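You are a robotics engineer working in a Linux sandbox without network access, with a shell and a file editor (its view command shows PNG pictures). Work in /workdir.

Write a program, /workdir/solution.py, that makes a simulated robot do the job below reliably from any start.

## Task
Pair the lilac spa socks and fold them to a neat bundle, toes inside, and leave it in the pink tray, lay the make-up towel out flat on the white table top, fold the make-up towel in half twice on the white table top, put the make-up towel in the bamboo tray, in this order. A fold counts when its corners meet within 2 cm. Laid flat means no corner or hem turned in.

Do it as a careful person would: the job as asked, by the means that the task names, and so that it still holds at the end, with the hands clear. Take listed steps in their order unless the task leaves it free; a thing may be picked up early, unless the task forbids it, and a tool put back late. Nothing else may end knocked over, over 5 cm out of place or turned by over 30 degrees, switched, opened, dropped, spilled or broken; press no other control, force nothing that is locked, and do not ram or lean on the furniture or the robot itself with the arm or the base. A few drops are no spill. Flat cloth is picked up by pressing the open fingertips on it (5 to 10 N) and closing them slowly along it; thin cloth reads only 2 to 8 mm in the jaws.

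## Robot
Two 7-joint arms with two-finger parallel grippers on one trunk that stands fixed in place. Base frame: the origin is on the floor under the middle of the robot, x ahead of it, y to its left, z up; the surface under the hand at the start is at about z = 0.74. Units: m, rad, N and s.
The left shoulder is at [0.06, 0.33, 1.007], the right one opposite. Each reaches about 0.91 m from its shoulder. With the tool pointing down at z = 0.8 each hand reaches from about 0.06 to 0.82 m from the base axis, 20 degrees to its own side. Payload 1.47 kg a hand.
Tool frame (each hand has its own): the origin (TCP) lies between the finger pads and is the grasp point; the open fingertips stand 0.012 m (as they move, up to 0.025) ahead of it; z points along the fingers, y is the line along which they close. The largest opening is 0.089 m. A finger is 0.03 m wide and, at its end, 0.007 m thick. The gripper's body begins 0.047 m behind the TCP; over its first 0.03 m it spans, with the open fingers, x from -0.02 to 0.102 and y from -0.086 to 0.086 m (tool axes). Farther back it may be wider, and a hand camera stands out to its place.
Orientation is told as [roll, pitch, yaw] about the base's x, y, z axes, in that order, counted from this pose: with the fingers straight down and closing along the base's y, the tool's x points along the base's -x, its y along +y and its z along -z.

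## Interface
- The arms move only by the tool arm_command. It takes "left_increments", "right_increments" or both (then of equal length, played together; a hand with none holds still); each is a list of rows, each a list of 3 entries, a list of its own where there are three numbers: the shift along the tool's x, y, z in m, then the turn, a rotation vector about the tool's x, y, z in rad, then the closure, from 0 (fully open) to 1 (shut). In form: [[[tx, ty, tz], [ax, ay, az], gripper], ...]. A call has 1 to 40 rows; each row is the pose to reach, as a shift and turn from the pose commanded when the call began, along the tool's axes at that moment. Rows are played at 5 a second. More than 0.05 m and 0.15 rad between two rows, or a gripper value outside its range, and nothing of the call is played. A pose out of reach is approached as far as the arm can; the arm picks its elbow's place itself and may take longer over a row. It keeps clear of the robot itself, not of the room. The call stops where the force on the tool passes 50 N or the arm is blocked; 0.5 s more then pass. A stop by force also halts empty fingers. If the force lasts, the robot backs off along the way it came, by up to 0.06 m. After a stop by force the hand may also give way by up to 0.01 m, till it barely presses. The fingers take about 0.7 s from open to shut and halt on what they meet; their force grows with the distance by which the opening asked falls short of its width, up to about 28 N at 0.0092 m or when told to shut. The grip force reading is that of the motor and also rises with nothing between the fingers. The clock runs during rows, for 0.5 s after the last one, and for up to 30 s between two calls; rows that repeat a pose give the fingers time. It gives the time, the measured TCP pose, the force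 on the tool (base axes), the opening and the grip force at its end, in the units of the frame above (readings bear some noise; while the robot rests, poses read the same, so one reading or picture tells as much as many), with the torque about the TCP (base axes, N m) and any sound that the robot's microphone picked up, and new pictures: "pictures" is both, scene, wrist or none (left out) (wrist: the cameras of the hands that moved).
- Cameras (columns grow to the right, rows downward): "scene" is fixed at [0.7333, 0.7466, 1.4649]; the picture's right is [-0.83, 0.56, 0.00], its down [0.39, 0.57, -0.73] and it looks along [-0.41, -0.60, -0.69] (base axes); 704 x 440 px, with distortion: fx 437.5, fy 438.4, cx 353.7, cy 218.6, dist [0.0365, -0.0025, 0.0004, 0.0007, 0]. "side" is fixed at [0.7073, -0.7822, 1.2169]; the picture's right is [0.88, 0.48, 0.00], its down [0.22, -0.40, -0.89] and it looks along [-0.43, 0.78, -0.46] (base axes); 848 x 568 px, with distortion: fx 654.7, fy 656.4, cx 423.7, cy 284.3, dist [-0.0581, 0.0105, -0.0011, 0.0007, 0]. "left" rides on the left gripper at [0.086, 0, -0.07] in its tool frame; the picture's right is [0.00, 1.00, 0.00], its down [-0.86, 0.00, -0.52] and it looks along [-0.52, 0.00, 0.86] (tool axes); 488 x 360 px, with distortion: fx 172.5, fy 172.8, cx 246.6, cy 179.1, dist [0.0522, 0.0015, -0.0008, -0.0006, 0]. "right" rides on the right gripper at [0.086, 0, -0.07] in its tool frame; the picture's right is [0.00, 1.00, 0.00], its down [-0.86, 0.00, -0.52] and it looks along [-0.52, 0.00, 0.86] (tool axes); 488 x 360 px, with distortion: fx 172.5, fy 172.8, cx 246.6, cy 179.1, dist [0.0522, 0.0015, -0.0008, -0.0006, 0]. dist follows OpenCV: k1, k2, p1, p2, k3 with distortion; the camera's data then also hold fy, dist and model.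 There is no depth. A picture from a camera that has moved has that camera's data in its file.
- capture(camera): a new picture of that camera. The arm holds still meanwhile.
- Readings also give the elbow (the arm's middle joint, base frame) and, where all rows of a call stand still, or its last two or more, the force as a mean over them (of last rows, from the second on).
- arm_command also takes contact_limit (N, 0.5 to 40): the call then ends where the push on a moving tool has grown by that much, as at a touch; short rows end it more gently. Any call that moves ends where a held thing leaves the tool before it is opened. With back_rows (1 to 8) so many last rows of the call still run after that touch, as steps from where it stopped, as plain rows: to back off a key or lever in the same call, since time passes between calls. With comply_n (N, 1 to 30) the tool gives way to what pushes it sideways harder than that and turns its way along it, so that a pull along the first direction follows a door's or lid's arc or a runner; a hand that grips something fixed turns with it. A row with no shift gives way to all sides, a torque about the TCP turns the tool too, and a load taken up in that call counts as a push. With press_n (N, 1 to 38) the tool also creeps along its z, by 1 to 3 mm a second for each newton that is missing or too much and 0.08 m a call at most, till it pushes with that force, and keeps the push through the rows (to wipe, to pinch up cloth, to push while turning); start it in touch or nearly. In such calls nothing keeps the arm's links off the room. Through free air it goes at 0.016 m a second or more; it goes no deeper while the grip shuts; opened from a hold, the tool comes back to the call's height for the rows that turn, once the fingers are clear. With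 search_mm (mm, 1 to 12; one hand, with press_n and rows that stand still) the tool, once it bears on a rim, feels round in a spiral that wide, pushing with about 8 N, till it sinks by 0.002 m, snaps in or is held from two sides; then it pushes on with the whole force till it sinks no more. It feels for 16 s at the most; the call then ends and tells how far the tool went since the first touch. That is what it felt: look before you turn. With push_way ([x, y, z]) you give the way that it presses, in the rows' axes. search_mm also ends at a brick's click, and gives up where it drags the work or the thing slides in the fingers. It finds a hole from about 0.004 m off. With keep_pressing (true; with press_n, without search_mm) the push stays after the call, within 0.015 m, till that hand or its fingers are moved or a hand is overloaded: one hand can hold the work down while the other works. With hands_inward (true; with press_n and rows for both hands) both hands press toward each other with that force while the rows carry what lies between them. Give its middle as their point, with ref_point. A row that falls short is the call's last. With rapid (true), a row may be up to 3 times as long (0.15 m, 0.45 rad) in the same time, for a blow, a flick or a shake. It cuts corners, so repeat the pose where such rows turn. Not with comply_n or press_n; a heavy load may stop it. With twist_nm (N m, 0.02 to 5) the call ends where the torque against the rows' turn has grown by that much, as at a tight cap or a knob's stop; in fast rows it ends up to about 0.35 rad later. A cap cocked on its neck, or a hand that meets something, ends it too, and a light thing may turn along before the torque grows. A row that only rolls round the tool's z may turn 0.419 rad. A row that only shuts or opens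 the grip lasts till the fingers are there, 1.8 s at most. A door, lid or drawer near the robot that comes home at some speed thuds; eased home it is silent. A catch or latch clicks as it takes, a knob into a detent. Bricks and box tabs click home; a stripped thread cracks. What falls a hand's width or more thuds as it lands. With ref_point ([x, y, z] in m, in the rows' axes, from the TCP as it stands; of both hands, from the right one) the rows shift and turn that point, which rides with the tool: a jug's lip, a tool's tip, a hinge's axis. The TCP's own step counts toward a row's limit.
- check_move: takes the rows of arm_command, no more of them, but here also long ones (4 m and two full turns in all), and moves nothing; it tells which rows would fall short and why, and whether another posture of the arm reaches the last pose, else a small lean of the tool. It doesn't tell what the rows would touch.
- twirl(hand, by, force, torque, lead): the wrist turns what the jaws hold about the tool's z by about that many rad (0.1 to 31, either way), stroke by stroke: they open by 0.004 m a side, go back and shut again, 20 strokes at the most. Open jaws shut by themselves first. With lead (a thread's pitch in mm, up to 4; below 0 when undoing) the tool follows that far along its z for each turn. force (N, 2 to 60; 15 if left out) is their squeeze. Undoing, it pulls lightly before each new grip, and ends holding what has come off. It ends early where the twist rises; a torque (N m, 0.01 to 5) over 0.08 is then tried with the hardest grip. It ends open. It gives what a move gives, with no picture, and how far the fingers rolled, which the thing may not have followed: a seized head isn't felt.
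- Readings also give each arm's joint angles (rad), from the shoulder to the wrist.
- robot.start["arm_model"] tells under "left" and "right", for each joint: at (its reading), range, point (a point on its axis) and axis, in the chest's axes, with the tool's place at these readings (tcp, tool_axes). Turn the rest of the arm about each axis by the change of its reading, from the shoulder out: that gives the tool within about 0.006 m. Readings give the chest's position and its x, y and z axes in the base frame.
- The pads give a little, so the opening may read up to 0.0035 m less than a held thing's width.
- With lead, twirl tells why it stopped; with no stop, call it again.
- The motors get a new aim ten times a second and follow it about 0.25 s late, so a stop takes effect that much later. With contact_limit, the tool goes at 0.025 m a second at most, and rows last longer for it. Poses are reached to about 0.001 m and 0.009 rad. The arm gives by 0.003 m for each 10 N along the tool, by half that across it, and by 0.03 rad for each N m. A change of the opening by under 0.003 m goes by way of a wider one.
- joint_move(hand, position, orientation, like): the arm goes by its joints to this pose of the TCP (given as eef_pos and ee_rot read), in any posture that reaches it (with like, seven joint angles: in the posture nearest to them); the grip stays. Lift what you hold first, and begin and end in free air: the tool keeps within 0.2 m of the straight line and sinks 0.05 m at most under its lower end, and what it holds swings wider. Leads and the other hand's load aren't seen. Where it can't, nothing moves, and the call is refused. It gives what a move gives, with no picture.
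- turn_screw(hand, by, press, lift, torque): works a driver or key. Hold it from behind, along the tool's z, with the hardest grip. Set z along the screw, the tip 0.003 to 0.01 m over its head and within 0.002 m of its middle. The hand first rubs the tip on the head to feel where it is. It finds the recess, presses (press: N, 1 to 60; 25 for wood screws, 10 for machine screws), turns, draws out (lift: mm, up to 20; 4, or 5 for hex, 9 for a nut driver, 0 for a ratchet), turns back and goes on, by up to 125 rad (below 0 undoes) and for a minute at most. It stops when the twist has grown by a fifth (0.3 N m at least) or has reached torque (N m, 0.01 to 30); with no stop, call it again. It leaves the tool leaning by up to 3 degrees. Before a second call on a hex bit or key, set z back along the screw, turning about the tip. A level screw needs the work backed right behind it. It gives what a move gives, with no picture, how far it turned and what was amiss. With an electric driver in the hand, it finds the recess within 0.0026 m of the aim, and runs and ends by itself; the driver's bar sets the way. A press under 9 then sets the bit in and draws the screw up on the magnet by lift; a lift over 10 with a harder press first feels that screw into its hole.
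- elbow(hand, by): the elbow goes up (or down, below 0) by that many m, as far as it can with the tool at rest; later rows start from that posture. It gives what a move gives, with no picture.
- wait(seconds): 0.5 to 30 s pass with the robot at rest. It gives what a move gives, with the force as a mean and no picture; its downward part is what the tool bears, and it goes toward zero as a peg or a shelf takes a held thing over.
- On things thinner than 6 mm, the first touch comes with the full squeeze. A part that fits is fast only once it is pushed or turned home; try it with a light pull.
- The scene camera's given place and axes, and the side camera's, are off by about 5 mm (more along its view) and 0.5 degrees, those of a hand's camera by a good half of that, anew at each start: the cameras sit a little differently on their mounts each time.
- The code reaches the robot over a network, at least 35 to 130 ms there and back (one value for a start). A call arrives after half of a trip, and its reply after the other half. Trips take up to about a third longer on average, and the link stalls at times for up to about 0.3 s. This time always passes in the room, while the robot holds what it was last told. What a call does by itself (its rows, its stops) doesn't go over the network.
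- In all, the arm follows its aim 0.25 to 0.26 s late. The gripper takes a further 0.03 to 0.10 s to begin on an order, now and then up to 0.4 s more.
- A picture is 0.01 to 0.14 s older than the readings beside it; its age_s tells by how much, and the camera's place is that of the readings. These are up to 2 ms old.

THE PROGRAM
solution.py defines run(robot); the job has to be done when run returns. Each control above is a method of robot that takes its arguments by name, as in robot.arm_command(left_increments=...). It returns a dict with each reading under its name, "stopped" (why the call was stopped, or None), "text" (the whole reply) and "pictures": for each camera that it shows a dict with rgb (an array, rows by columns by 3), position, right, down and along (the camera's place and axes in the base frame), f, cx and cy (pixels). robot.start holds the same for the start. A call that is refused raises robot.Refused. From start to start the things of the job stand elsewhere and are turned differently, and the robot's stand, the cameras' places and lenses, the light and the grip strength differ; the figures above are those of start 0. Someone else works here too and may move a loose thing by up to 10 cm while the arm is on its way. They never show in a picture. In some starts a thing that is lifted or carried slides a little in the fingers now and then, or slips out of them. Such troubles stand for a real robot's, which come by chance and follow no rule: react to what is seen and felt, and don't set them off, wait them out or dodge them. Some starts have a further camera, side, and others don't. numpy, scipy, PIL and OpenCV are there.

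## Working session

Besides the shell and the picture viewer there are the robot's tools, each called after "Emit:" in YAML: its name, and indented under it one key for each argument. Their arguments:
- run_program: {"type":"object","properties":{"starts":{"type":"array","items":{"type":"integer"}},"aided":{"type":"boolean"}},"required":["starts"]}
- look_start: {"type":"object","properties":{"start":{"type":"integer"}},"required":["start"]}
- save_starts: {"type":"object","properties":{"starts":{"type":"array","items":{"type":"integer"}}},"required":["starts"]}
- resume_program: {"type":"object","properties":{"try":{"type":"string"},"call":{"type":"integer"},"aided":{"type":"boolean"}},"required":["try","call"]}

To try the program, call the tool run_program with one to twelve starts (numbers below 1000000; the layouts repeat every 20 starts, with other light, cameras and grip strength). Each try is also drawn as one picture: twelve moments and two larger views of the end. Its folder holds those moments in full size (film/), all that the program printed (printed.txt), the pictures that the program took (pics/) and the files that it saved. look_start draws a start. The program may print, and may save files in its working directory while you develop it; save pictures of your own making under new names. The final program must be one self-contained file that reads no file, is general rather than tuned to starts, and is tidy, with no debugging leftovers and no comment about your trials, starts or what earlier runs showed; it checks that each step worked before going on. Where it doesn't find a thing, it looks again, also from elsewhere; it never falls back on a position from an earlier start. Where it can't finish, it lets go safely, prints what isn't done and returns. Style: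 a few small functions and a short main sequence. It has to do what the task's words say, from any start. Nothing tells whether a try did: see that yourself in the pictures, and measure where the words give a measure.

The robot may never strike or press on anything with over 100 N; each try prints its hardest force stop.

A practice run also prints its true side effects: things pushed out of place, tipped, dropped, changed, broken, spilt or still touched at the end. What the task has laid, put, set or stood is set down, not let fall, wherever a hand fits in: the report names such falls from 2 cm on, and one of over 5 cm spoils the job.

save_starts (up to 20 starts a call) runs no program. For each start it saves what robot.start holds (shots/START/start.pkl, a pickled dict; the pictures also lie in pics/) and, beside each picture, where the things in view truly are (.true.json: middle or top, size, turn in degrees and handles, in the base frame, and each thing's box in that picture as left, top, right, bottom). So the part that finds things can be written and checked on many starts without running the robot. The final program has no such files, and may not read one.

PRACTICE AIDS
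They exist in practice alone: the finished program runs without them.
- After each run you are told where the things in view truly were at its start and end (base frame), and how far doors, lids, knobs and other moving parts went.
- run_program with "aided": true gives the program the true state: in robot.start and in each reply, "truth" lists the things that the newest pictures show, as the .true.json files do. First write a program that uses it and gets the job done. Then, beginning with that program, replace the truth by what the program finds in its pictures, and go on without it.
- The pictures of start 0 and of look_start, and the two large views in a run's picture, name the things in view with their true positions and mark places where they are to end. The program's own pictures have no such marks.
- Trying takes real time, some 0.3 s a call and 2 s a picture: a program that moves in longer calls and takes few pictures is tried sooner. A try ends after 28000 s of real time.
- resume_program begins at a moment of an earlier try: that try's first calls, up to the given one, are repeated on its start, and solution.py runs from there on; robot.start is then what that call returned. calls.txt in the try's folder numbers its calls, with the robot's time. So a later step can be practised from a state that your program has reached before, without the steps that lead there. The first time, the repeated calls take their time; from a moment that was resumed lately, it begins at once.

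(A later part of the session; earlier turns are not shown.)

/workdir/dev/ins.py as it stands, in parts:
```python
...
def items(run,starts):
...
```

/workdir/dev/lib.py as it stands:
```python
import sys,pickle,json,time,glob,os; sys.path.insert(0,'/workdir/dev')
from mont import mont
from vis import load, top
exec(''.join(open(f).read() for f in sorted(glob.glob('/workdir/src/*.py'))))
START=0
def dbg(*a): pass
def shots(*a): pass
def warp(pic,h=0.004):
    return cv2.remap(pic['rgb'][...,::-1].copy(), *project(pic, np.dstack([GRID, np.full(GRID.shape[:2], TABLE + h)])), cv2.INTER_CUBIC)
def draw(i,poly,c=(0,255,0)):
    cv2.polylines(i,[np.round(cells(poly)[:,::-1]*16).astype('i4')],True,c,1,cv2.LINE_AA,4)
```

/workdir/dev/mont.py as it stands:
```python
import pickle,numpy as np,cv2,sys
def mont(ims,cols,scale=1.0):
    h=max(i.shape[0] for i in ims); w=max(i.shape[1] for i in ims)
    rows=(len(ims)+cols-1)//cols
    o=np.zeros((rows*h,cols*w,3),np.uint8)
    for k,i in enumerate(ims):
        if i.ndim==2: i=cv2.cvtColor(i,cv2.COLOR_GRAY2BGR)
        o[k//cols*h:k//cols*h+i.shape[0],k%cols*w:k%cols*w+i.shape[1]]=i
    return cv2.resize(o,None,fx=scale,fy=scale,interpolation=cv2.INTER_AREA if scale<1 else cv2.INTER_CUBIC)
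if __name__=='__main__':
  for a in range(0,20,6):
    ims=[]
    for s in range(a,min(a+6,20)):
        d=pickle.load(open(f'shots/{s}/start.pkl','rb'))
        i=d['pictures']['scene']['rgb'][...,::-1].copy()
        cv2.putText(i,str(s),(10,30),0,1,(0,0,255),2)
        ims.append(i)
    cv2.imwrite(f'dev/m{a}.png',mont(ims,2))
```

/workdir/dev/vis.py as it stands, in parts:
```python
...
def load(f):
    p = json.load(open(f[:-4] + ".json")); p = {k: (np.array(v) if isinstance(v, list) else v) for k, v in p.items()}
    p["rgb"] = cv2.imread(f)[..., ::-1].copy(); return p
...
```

View /workdir/dev/b.png

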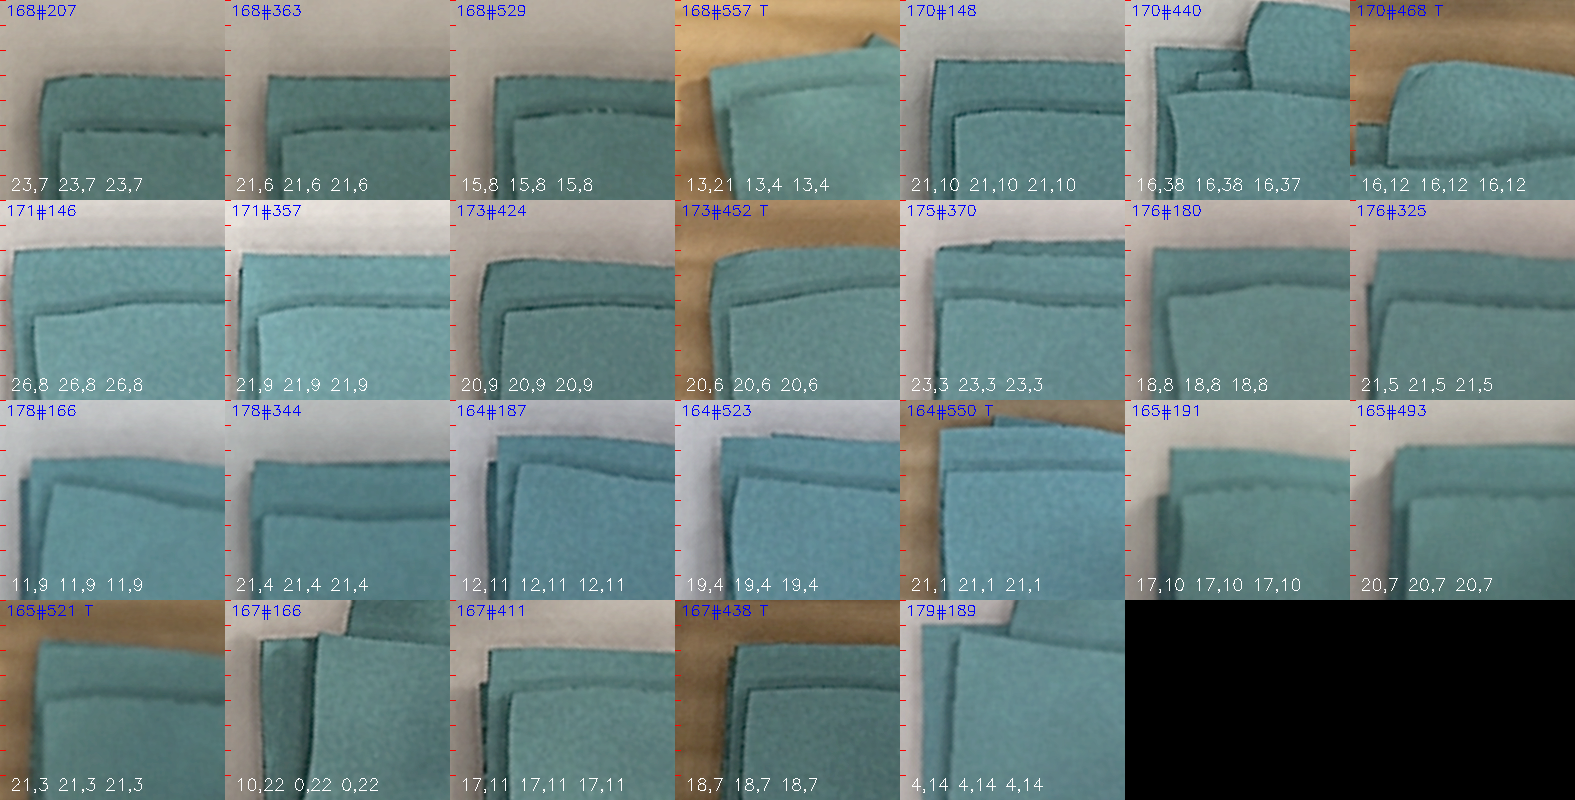

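View /workdir/dev/a.png

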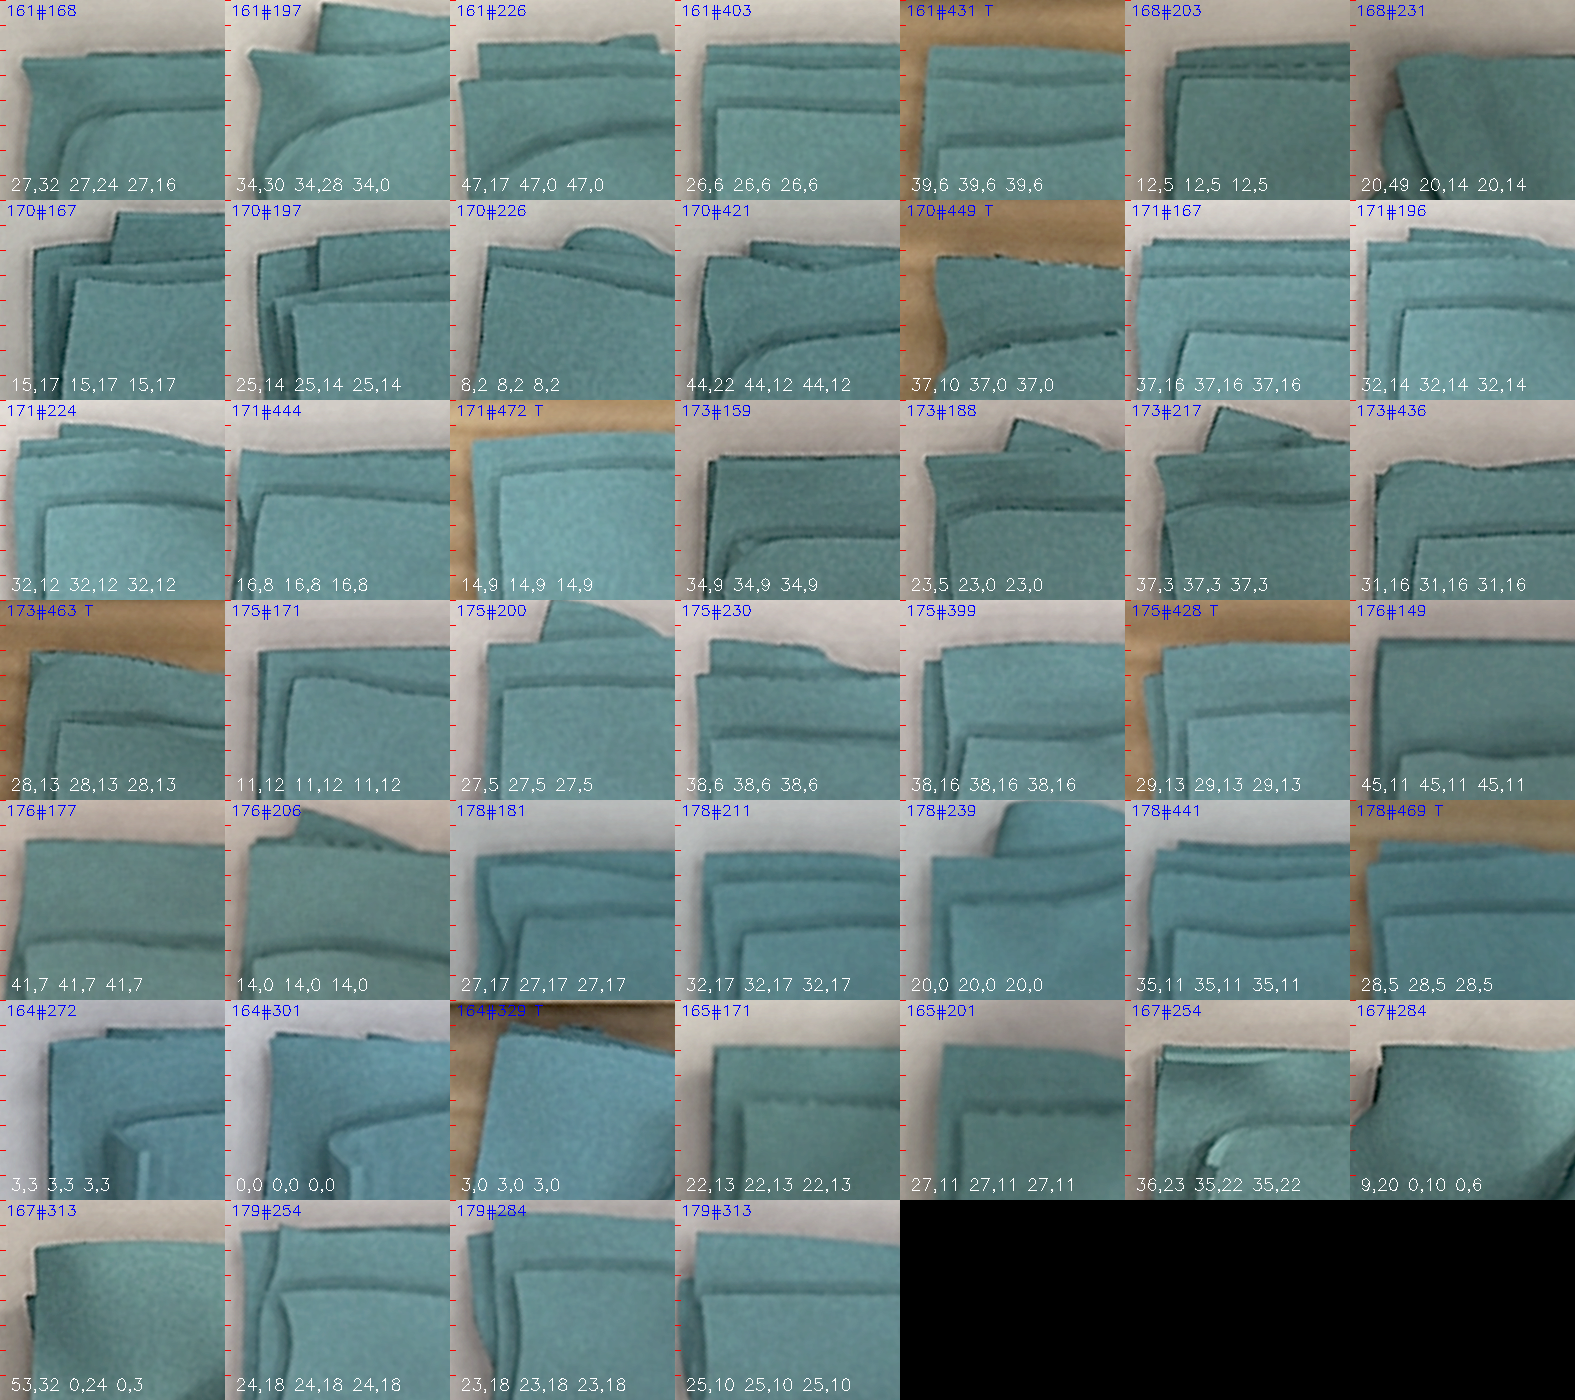

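```bash
cd /workdir && python - <<'E'
import json,glob,math,re
seen={}
for f in sorted(glob.glob('shots/*/pics/*scene.true.json')):
    s=int(f.split('/')[1]); d=json.load(open(f))
    d=d if isinstance(d,list) else d.get('things',d)
    o={}
    for t in d:
        if 'tray' in t['name']: o[t['name'][:4]]=(t.get('centre'),t.get('yaw'))
    seen.setdefault(s%20,(s,o))
for k in sorted(seen):
    s,o=seen[k]; out=''
    for n,(c,y) in sorted(o.items()):
        r=math.hypot(c[0]-0.06,c[1]-0.33); h=math.degrees(math.atan2(c[1]-0.33,c[0]-0.06))
        out+=f"{n} {c[:2]} r={r:.2f} yaw={y} rel={((y or 0)-h+90)%180-90:.0f} | "
    print(k,s,out)
E
grep -n "SIDE" -A22 runs/019_start168/log.txt | cut -c1-230
```

```text
0 0 bamb [0.569, 0.375] r=0.51 yaw=-90.0 rel=85 | pink [0.316, 0.382] r=0.26 yaw=-83.0 rel=86 | 
647:SIDE B70
648-  #531 [944.3|4] arm 14  L p=[0.4767, 0.3603, 1.1624] r=[-0.149, 0.002, 1.573] q=[1.2, -0.5, -0.9, 1.8, -0.4, 1.6, -1.3] F=[0.2, 0.1, 0.3] w=0.0885 g=0.1 R p=[0.3802, -0.3906, 1.1665] r=[0.002, -0.003, -3.139] q=[0.9, -0.7, -0
649-  #532 capture left pic 210 ('lila', [0.312, 0.464, 0.776], [[0.258, 0.433, 0.757], [0.366, 0.422, 0.748], [0.387, 0.472, 0.769], [0.249, 0.506, 0.763]], 0.827, None) ('lila', [0.413, -0.606, 0.8], [[0.369, -0.56, 0.805], [0.3
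650-TRAY bamboo 1.16 [0.76  0.492] 90
651-  #533 [949.7|6] arm 12  L p=[0.3586, -0.009, 0.8768] r=[-0.045, 0.0, 1.454] q=[1.5, 0.0, -0.6, 2.3, -0.0, 0.8, -0.8] F=[-0.6, 0.8, -0.2] w=0.0824 g=0.1 R p=[0.38, -0.3902, 1.164] r=[0.002, -0.002, 3.136] q=[0.9, -0.7, -0.7, 1
652-  #534 capture left pic 211 ('lila', [0.312, 0.464, 0.776], [[0.258, 0.433, 0.757], [0.366, 0.422, 0.748], [0.387, 0.472, 0.769], [0.249, 0.506, 0.763]], 0.827, None) ('lila', [0.413, -0.606, 0.8], [[0.369, -0.56, 0.805], [0.3
653-UNMOVED left -0.0009
654-  #535 [951.6|4] arm 5  L p=[0.3605, -0.01, 0.7708] r=[-0.051, -0.002, 1.447] q=[1.4, 0.3, -0.5, 2.3, 0.3, 0.5, -1.0] F=[-0.1, 0.2, -0.3] w=0.0824 g=0.2
655-  #536 [953.1|8] arm 4 {'press_n': 6} L p=[0.3612, -0.0104, 0.7655] r=[-0.054, 0.0, 1.447] q=[1.4, 0.3, -0.5, 2.3, 0.3, 0.5, -1.0] F=[0.1, 1.2, 2.9] w=0.0831 g=0.6
656-  #537 [954.5|8] arm 4 {'press_n': 6} L p=[0.3618, -0.0103, 0.7642] r=[-0.06, 0.001, 1.449] q=[1.4, 0.4, -0.5, 2.3, 0.3, 0.5, -1.0] F=[1.2, 0.0, 3.7] w=0.0831 g=1.7
657-THICK 0.0118 0.012 [0. 0.]
658-  #538 [957.5|24] arm 9 {'press_n': 6} L p=[0.3955, -0.0161, 0.7765] r=[-0.293, 0.005, 1.456] q=[1.6, 0.4, -0.7, 2.4, 0.1, 0.2, -0.9] F=[-0.7, 0.0, 6.7] w=0.0143 g=23.9
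659-  #539 [958.5|9] arm 2  L p=[0.3957, -0.0142, 0.7868] r=[-0.288, 0.002, 1.454] q=[1.6, 0.4, -0.7, 2.4, 0.1, 0.3, -0.8] F=[0.3, -0.3, 0.8] w=0.0131 g=19.6
660-  #540 capture left pic 212 ('lila', [0.312, 0.464, 0.776], [[0.258, 0.433, 0.757], [0.366, 0.422, 0.748], [0.387, 0.472, 0.769], [0.249, 0.506, 0.763]], 0.827, None) ('lila', [0.413, -0.606, 0.8], [[0.369, -0.56, 0.805], [0.3
661-  #541 capture side pic 213 ('lila', [0.312, 0.464, 0.776], [[0.258, 0.433, 0.757], [0.366, 0.422, 0.748], [0.387, 0.472, 0.769], [0.249, 0.506, 0.763]], 0.827, None) ('lila', [0.413, -0.606, 0.8], [[0.369, -0.56, 0.805], [0.3
662-  #542 [965.5|55] arm 30  L p=[0.7513, 0.4906, 0.9397] r=[-0.305, 0.0, 1.566] q=[0.3, 0.8, -0.8, 1.3, 0.7, 1.0, -2.2] F=[0.5, 1.0, -1.2] w=0.0119 g=17.3
663-  #543 capture left pic 214 ('lila', [0.312, 0.464, 0.776], [[0.258, 0.433, 0.757], [0.366, 0.422, 0.748], [0.387, 0.472, 0.769], [0.249, 0.506, 0.763]], 0.827, None) ('lila', [0.413, -0.606, 0.8], [[0.369, -0.56, 0.805], [0.3
664-BARE 0.0
665-  #544 capture side pic 215 ('lila', [0.312, 0.464, 0.776], [[0.258, 0.433, 0.757], [0.366, 0.422, 0.748], [0.387, 0.472, 0.769], [0.249, 0.506, 0.763]], 0.827, None) ('lila', [0.413, -0.606, 0.8], [[0.369, -0.56, 0.805], [0.3
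666-  #545 [970.2|28] arm 16  L p=[0.7498, 0.4917, 0.7897] r=[-0.255, -0.005, 1.571] q=[0.2, 1.0, -0.7, 1.3, 0.8, 0.8, -2.2] F=[1.8, 0.5, 4.9] w=0.0125 g=18.1
667-  #546 capture left pic 216 ('lila', [0.312, 0.464, 0.776], [[0.258, 0.433, 0.757], [0.366, 0.422, 0.748], [0.387, 0.472, 0.769], [0.249, 0.506, 0.763]], 0.827, None) ('lila', [0.413, -0.606, 0.8], [[0.369, -0.56, 0.805], [0.3
668-  #547 capture side pic 217 ('lila', [0.312, 0.464, 0.776], [[0.258, 0.433, 0.757], [0.366, 0.422, 0.748], [0.387, 0.472, 0.769], [0.249, 0.506, 0.763]], 0.827, None) ('lila', [0.413, -0.606, 0.8], [[0.369, -0.56, 0.805], [0.3
669-  #548 [971.7|10] arm 1  L p=[0.7294, 0.4916, 0.7836] r=[-0.244, 0.0, 1.571] q=[0.3, 1.0, -0.7, 1.4, 0.9, 0.8, -2.3] F=[0.3, -0.1, 1.0] w=0.0395 g=0.3Traceback (most recent call last):
  File "<stdin>", line 13, in <module>
TypeError: 'NoneType' object is not subscriptable
```

```bash
cd /workdir && python - <<'E'
import json,glob,math,re
seen={}
for f in sorted(glob.glob('shots/*/pics/*.true.json')):
    s=int(f.split('/')[1]); d=json.load(open(f))
    d=d if isinstance(d,list) else d.get('things',d)
    for t in d:
        if 'tray' in t['name'] and t.get('centre'): seen.setdefault(s%20,{})[t['name'][:4]]=(t.get('centre'),t.get('yaw'))
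for k in sorted(seen):
    o=seen[k]; out=''
    for n,(c,y) in sorted(o.items()):
        r=math.hypot(c[0]-0.06,c[1]-0.33); h=math.degrees(math.atan2(c[1]-0.33,c[0]-0.06))
        out+=f"{n} {c[:2]} r={r:.2f} yaw={y} rel={((y or 0)-h+90)%180-90:.0f} | "
    print(k,out)
E
ls runs/019_start168/pics | grep -E "^21[2-9]|^22[0-2]" | grep png; cat dev/cp.py | head -30
```

```text
0 bamb [0.569, 0.375] r=0.51 yaw=-90.0 rel=85 | pink [0.316, 0.382] r=0.26 yaw=-83.0 rel=86 | 
1 pink [0.357, 0.403] r=0.31 yaw=-109.0 rel=57 | 
2 pink [0.41, 0.383] r=0.35 yaw=-92.0 rel=79 | 
3 bamb [0.619, 0.375] r=0.56 yaw=-90.0 rel=85 | pink [0.361, 0.381] r=0.31 yaw=-85.0 rel=85 | 
4 bamb [0.619, 0.425] r=0.57 yaw=-90.0 rel=80 | pink [0.379, 0.394] r=0.33 yaw=-92.0 rel=77 | 
5 bamb [0.574, 0.326] r=0.51 yaw=-91.0 rel=89 | pink [0.332, 0.287] r=0.28 yaw=-92.0 rel=-83 | 
6 pink [0.354, 0.369] r=0.30 yaw=-76.0 rel=-84 | 
7 pink [0.372, 0.402] r=0.32 yaw=-102.0 rel=65 | 
8 pink [0.37, 0.374] r=0.31 yaw=-96.0 rel=76 | 
9 bamb [0.569, 0.425] r=0.52 yaw=-90.0 rel=79 | pink [0.319, 0.4] r=0.27 yaw=-87.0 rel=78 | 
10 bamb [0.619, 0.475] r=0.58 yaw=-90.0 rel=75 | pink [0.35, 0.438] r=0.31 yaw=-88.0 rel=72 | 
11 bamb [0.569, 0.425] r=0.52 yaw=-90.0 rel=79 | pink [0.315, 0.428] r=0.27 yaw=-95.0 rel=64 | 
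12 bamb [0.625, 0.433] r=0.57 yaw=-92.0 rel=78 | pink [0.35, 0.409] r=0.30 yaw=-90.0 rel=75 | 
13 bamb [0.619, 0.425] r=0.57 yaw=-90.0 rel=80 | pink [0.371, 0.422] r=0.32 yaw=-86.0 rel=78 | 
14 bamb [0.704, 0.654] r=0.72 yaw=-81.0 rel=72 | pink [0.34, 0.474] r=0.31 yaw=-106.0 rel=47 | 
15 pink [0.32, 0.311] r=0.26 yaw=-92.0 rel=-88 | 
16 bamb [0.578, 0.378] r=0.52 yaw=-93.0 rel=82 | pink [0.315, 0.375] r=0.26 yaw=-89.0 rel=81 | 
17 pink [0.384, 0.408] r=0.33 yaw=-78.0 rel=88 | 
18 bamb [0.577, 0.383] r=0.52 yaw=-92.0 rel=82 | pink [0.301, 0.375] r=0.25 yaw=-89.0 rel=80 | 
19 pink [0.452, 0.338] r=0.39 yaw=-124.0 rel=55 | 
213_left.png
214_right.png
215_side.png
218_left.png
219_right.png
220_side.png
222_left.png
# cp.py run cols width crop(x0,x1,y0,y1 | -) start:cam:from:to ...  (negative from = last k pictures)
import sys,cv2; sys.path.insert(0,'/workdir/dev')
import numpy as np
from mont import mont; from runpics import *
run=sys.argv[1]; cols=int(sys.argv[2]); w=int(sys.argv[3]); crop=sys.argv[4]; ims=[]
for a in sys.argv[5:]:
    s,cam,lo,hi=(a.split(':')+[''])[:4]; lo=int(lo); ev=[e for e in events(run,s) if e[1] and (cam=='' or e[1] in cam.split(','))]
    ev=ev[lo:(int(hi) if hi else None)] if lo<0 else [e for e in ev if lo<=e[0]<=int(hi or lo)]
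    for n,c,f in ev:
        i=cv2.imread(f)
        if crop!='-':
            x0,x1,y0,y1=map(int,crop.split(',')); i=i[y0:y1,x0:x1]
        i=(255*(i/255.)**0.75).astype('u1')
        k=w/i.shape[1]; i=cv2.resize(i,None,fx=k,fy=k,interpolation=cv2.INTER_AREA if k<1 else cv2.INTER_CUBIC)
        cv2.putText(i,f'{s} #{n}',(5,15),0,0.5,(0,0,255),1); ims.append(i)
cv2.imwrite('/workdir/dev/a.png',mont(ims,cols))
```

```bash
cd /workdir && for s in 161 162 166 167 168 175 177 179; do f=$(ls -d runs/*_start$s runs/*_start$((s-20)) runs/*_start$((s-160)) 2>/dev/null | tail -8); for d in $f; do grep -h -o "'bamb', \[[^]]*\]" $d/log.txt 2>/dev/null | head -1; done | sort | uniq -c | sed "s/^/$s /" | head -2; done; python dev/cp.py 019 4 400 - 168::540:560
```

```text
161       3 'bamb', [0.772, 0.425, 0.757]
162       2 'bamb', [0.836, 0.583, 0.757]
166       2 'bamb', [0.797, 0.491, 0.757]
167       3 'bamb', [0.77, 0.42, 0.757]
168       2 'bamb', [0.755, 0.486, 0.757]
175       3 'bamb', [0.764, 0.478, 0.757]
177       2 'bamb', [0.781, 0.485, 0.757]
179       4 'bamb', [0.813, 0.493, 0.757]
```

View /workdir/dev/a.png

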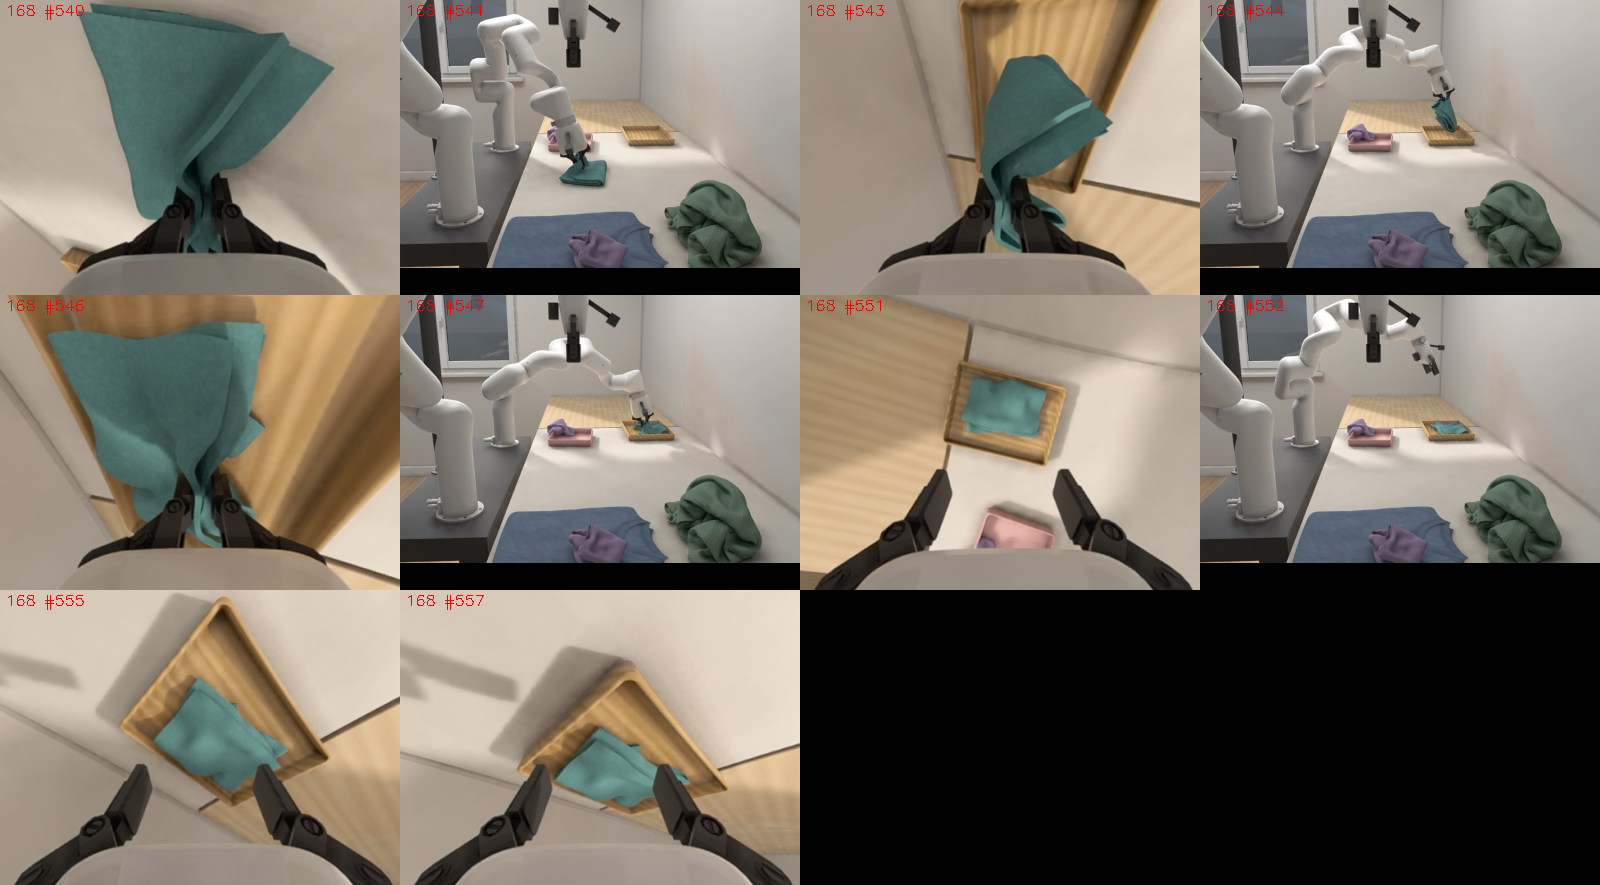

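```bash
cd /workdir && for s in 161 168 170 171 173 175 176 178 164 165 167 179; do echo "== $s"; grep -h "^LOOK [0-9]* [12] \|TRAY bamboo end" runs/019_start$s/log.txt | cut -c1-120; done; cat dev/ed.py; cat dev/mock.py
```

```text
== 161
LOOK 148 1 0.0665 0.3 0.229 0.97 [(92, 3), (93, 5), (82, 3), (90, 2)]
LOOK 184 2 0.0385 0.226 0.202 0.84 [(88, 5), (94, 2), (93, 4), (97, 2)]
LOOK 365 1 0.0677 0.314 0.24 0.9 [(101, 2), (95, 3), (88, 1), (83, 4), (147, 0)]
== 168
LOOK 164 1 0.0651 0.294 0.233 0.95 [(91, 3), (90, 5), (100, 3), (89, 3)]
LOOK 200 2 0.0346 0.23 0.154 0.98 [(86, 4), (90, 7), (95, 4), (90, 3)]
LOOK 321 1 0.0653 0.294 0.23 0.97 [(87, 4), (90, 4), (90, 4), (88, 4)]
LOOK 356 2 0.0342 0.228 0.153 0.98 [(86, 4), (92, 6), (97, 4), (95, 1)]
LOOK 487 1 0.0657 0.296 0.229 0.97 [(91, 1), (89, 6), (90, 3), (98, 0)]
LOOK 522 2 0.0348 0.228 0.158 0.96 [(86, 4), (89, 7), (92, 5), (87, 4)]
TRAY bamboo end [0.76  0.492] 0.0 0.228 0.15 0.86
== 170
LOOK 104 1 0.0669 0.3 0.236 0.95 [(97, 3), (91, 8), (84, 4), (90, 6)]
LOOK 141 2 0.035 0.23 0.158 0.96 [(86, 6), (89, 7), (97, 3), (95, 5)]
LOOK 397 1 0.0679 0.304 0.237 0.94 [(88, 2), (118, 2), (99, 0), (94, 1)]
LOOK 433 2 0.0353 0.231 0.168 0.91 [(110, 2), (87, 5), (94, 5), (96, 1), (127, 0)]
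TRAY bamboo end [0.62  0.476] 0.0 0.237 0.164 0.91
== 171
LOOK 103 1 0.0663 0.301 0.229 0.96 [(92, 5), (91, 5), (86, 3), (93, 1)]
LOOK 139 2 0.035 0.225 0.16 0.97 [(88, 5), (91, 7), (96, 4), (93, 3)]
LOOK 314 1 0.0669 0.3 0.23 0.97 [(90, 5), (84, 5), (83, 5), (91, 1)]
LOOK 350 2 0.0347 0.227 0.158 0.97 [(84, 5), (90, 6), (103, 2), (87, 4)]
LOOK 528 1 0.0688 0.319 0.239 0.9 [(115, 1), (91, 2), (83, 5), (82, 4), (136, 1)]
== 173
LOOK 150 1 0.0659 0.302 0.23 0.95 [(99, 6), (87, 9), (84, 5), (87, 2)]
LOOK 186 2 0.0389 0.25 0.204 0.76 [(145, 1), (104, 6), (104, 1), (96, 3), (97, 4), (123, 1)]
LOOK 274 1 0.0686 0.316 0.239 0.91 [(139, 1), (105, 1), (109, 2), (87, 4), (83, 4)]
LOOK 382 1 0.0668 0.3 0.233 0.96 [(89, 4), (94, 6), (85, 3), (83, 3)]
LOOK 417 2 0.0353 0.23 0.16 0.96 [(87, 4), (92, 7), (93, 5), (92, 2)]
TRAY bamboo end [0.62  0.424] 0.0 0.225 0.145 0.94
== 175
LOOK 328 1 0.0669 0.3 0.228 0.98 [(97, 4), (90, 5), (91, 3), (85, 6)]
LOOK 363 2 0.0345 0.229 0.154 0.98 [(94, 3), (91, 2), (93, 4), (82, 7)]
LOOK 496 1 0.067 0.298 0.234 0.96 [(96, 3), (90, 4), (81, 6), (86, 5)]
LOOK 532 2 0.0374 0.228 0.186 0.88 [(99, 2), (119, 4), (112, 1), (94, 4), (96, 2)]
== 176
LOOK 138 1 0.0634 0.29 0.227 0.96 [(93, 3), (90, 2), (104, 1), (87, 2)]
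LOOK 173 2 0.0334 0.225 0.154 0.97 [(95, 3), (90, 4), (94, 4), (97, 2)]
LOOK 283 1 0.0637 0.296 0.223 0.96 [(98, 7), (92, 2), (96, 2), (91, 1)]
LOOK 318 2 0.0332 0.222 0.158 0.95 [(92, 5), (90, 1), (97, 4), (102, 2)]
== 178
LOOK 124 1 0.0654 0.297 0.23 0.96 [(85, 9), (84, 8), (96, 1), (85, 5)]
LOOK 159 2 0.0341 0.228 0.156 0.96 [(94, 4), (85, 5), (92, 4), (89, 4)]
LOOK 302 1 0.0665 0.294 0.232 0.98 [(95, 2), (95, 4), (93, 1), (94, 5)]
LOOK 337 2 0.0342 0.23 0.154 0.97 [(84, 4), (90, 7), (94, 4), (87, 4)]
LOOK 492 1 0.0669 0.31 0.23 0.94 [(100, 3), (96, 4), (85, 4), (104, 2)]
== 164
LOOK 145 1 0.0646 0.298 0.226 0.96 [(85, 9), (90, 5), (85, 0), (78, 6)]
LOOK 180 2 0.0331 0.226 0.152 0.96 [(90, 4), (96, 1), (83, 4), (89, 5)]
LOOK 372 1 0.0671 0.314 0.237 0.9 [(118, 0), (101, 2), (88, 2), (80, 6), (132, 1)]
LOOK 481 1 0.065 0.302 0.224 0.96 [(108, 2), (90, 7), (82, 1), (90, 2)]
LOOK 516 2 0.0338 0.228 0.152 0.97 [(93, 0), (84, 5), (92, 3), (92, 4)]
TRAY bamboo end [0.616 0.42 ] 0.0 0.22 0.15 0.96
== 165
LOOK 148 1 0.067 0.306 0.229 0.95 [(91, 8), (92, 6), (89, 4), (101, 5)]
LOOK 184 2 0.0352 0.229 0.161 0.95 [(96, 2), (92, 3), (93, 5), (94, 5)]
LOOK 450 1 0.0667 0.296 0.233 0.97 [(93, 4), (94, 2), (87, 4), (83, 6)]
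LOOK 486 2 0.0341 0.232 0.152 0.97 [(89, 3), (91, 8), (97, 5), (91, 5)]
TRAY bamboo end [0.576 0.328] 0.0 0.22 0.154 0.94
== 167
LOOK 124 1 0.0659 0.31 0.236 0.9 [(116, 0), (89, 7), (89, 2), (84, 3), (146, 1)]
LOOK 159 2 0.0337 0.238 0.158 0.9 [(119, 1), (91, 5), (101, 1), (82, 4), (145, 1)]
LOOK 369 1 0.0642 0.295 0.227 0.96 [(89, 4), (96, 2), (94, 1), (84, 4)]
LOOK 404 2 0.0339 0.224 0.157 0.96 [(88, 4), (92, 8), (92, 3), (99, 2)]
TRAY bamboo end [0.768 0.416] 0.0 0.219 0.16 0.92
== 179
LOOK 147 1 0.0639 0.306 0.234 0.89 [(106, 1), (90, 6), (95, 1), (82, 4), (159, 1)]
LOOK 182 2 0.0336 0.236 0.159 0.89 [(114, 1), (85, 4), (90, 3), (84, 3)]
LOOK 477 1 0.0642 0.3 0.236 0.91 [(111, 0), (82, 7), (100, 1), (88, 3)]
LOOK 512 2 0.0421 0.249 0.23 0.73 [(102, 1), (97, 2), (112, 1), (83, 10), (103, 1)]
def sub(f,a,b):
    f='/workdir/src/'+f if '/' not in f else f
    s=open(f).read(); assert s.count(a)==1,(f,a,s.count(a)); open(f,'w').write(s.replace(a,b))
def cut(f,a,b,new):
    f='/workdir/src/'+f if '/' not in f else f
    s=open(f).read(); i=s.index(a); j=s.index(b,i+1) if b else len(s); open(f,'w').write(s[:i]+new+s[j:])
exec(open('/workdir/dev/lib.py').read())
import kin
def dbg(*a): print('   ',*a)
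COL={'sock':(150,125,185),'towel':(50,120,120),'pink':(205,140,150),'bamboo':(200,150,80)}
class Mock:
    class Refused(Exception): pass
    def __init__(s,k=0,ik=False):
        s.start=pickle.load(open(f'/workdir/shots/{k}/start.pkl','rb')); s.n=0; s.t=0; s.ik=ik; s.w=0.008; s.t0=time.time()
        s.r={k:v for k,v in s.start.items() if k!='pictures'}; s.polys=[]
        s.q={h:np.array(s.r[h+'_joint angles']) for h in HANDS}
    def R(s,h): return Rotation.from_euler('xyz',s.r[h+'_ee_rot']).as_matrix()@DOWN
    def arm_command(s,**kw):
        s.r=dict(s.r); s.n+=1
        for h in HANDS:
            rows=kw.get(h+'_increments')
            if not rows: continue
            assert len(rows)<=40
            R,p=s.R(h),np.array(s.r[h+'_eef_pos']); a,b=np.zeros(3),Rotation.identity()
            for t,w,g in rows:
                w=Rotation.from_rotvec(w)
                assert gap(t,a)<0.05 and (w*b.inv()).magnitude()<0.15,(gap(t,a),(w*b.inv()).magnitude())
                a,b=np.array(t),w
                if s.ik:
                    q,e=kin.ik(h,p+R@a,R@b.as_matrix(),np.clip(s.q[h],*(np.array(kin.M[h]['range']).T+[[1e-4],[-1e-4]]))); s.q[h]=q
                    if e>0.003 or q[5]<0.1: print('   IK',s.n,h,(p+R@a).round(2),round(e,3),q.round(1))
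            s.r[h+'_eef_pos']=p+R@a; s.r[h+'_ee_rot']=Rotation.from_matrix(R@b.as_matrix()@DOWN).as_euler('xyz')
            if 'press_n' in kw: s.r[h+'_eef_pos'][2]=min(s.r[h+'_eef_pos'][2],0.765)
            s.r[h+'_width']=max(OPEN*(1-g),s.w); s.r[h+'_gripper_force']=20; s.r[h+'_force']=np.array([0,0,kw.get('press_n',0)]); n=len(rows)
        s.t+=n/5+0.6; s.r.update(stopped=None,text='')
        return s.r
    def joint_move(s,hand,position,orientation,like):
        s.r=dict(s.r); s.r[hand+'_eef_pos']=np.array(position); s.r[hand+'_ee_rot']=np.array(orientation); s.r[hand+'_joint angles']=np.array(like); s.q[hand]=np.array(like); return s.r
    def capture(s,camera):
        p=dict(s.start['pictures'][camera]); R=s.R(camera)
        p.update(position=s.r[camera+'_eef_pos']+R@[0.086,0,-0.07],right=R@[0,1,0],down=R@unit([-0.86,0,-0.52]),along=R@unit([-0.52,0,0.86]),dist=np.zeros(5))
        v,u=np.mgrid[:360,:488]; d=p['along']+((u-p['cx'])/p['f'])[...,None]*p['right']+((v-p['cy'])/p['fy'])[...,None]*p['down']
        P=p['position']+d*((TABLE+0.004-p['position'][2])/np.minimum(d[...,2],-1e-3))[...,None]
        rgb=np.full((360,488,3),(200,190,180),'u1')
        for c,poly in s.polys: rgb[sample(paint(poly),P.reshape(-1,3)).reshape(360,488)>0.5]=COL[c]
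        p['rgb']=rgb; return {'pictures':{camera:p}}
def trays(k):
    out=[]
    for t in {t['name']:t for f in glob.glob(f'/workdir/shots/{k}/pics/*.true.json') for t in json.load(open(f))['things']}.values():
        if 'tray' in t['name']:
            c='pink' if 'pink' in t['name'] else 'bamboo'; out.append((c,(t.get('centre') or t['top'])[:2]+turned(box(*TRAYS[c]),math.radians(t['yaw']))))
    return out
```

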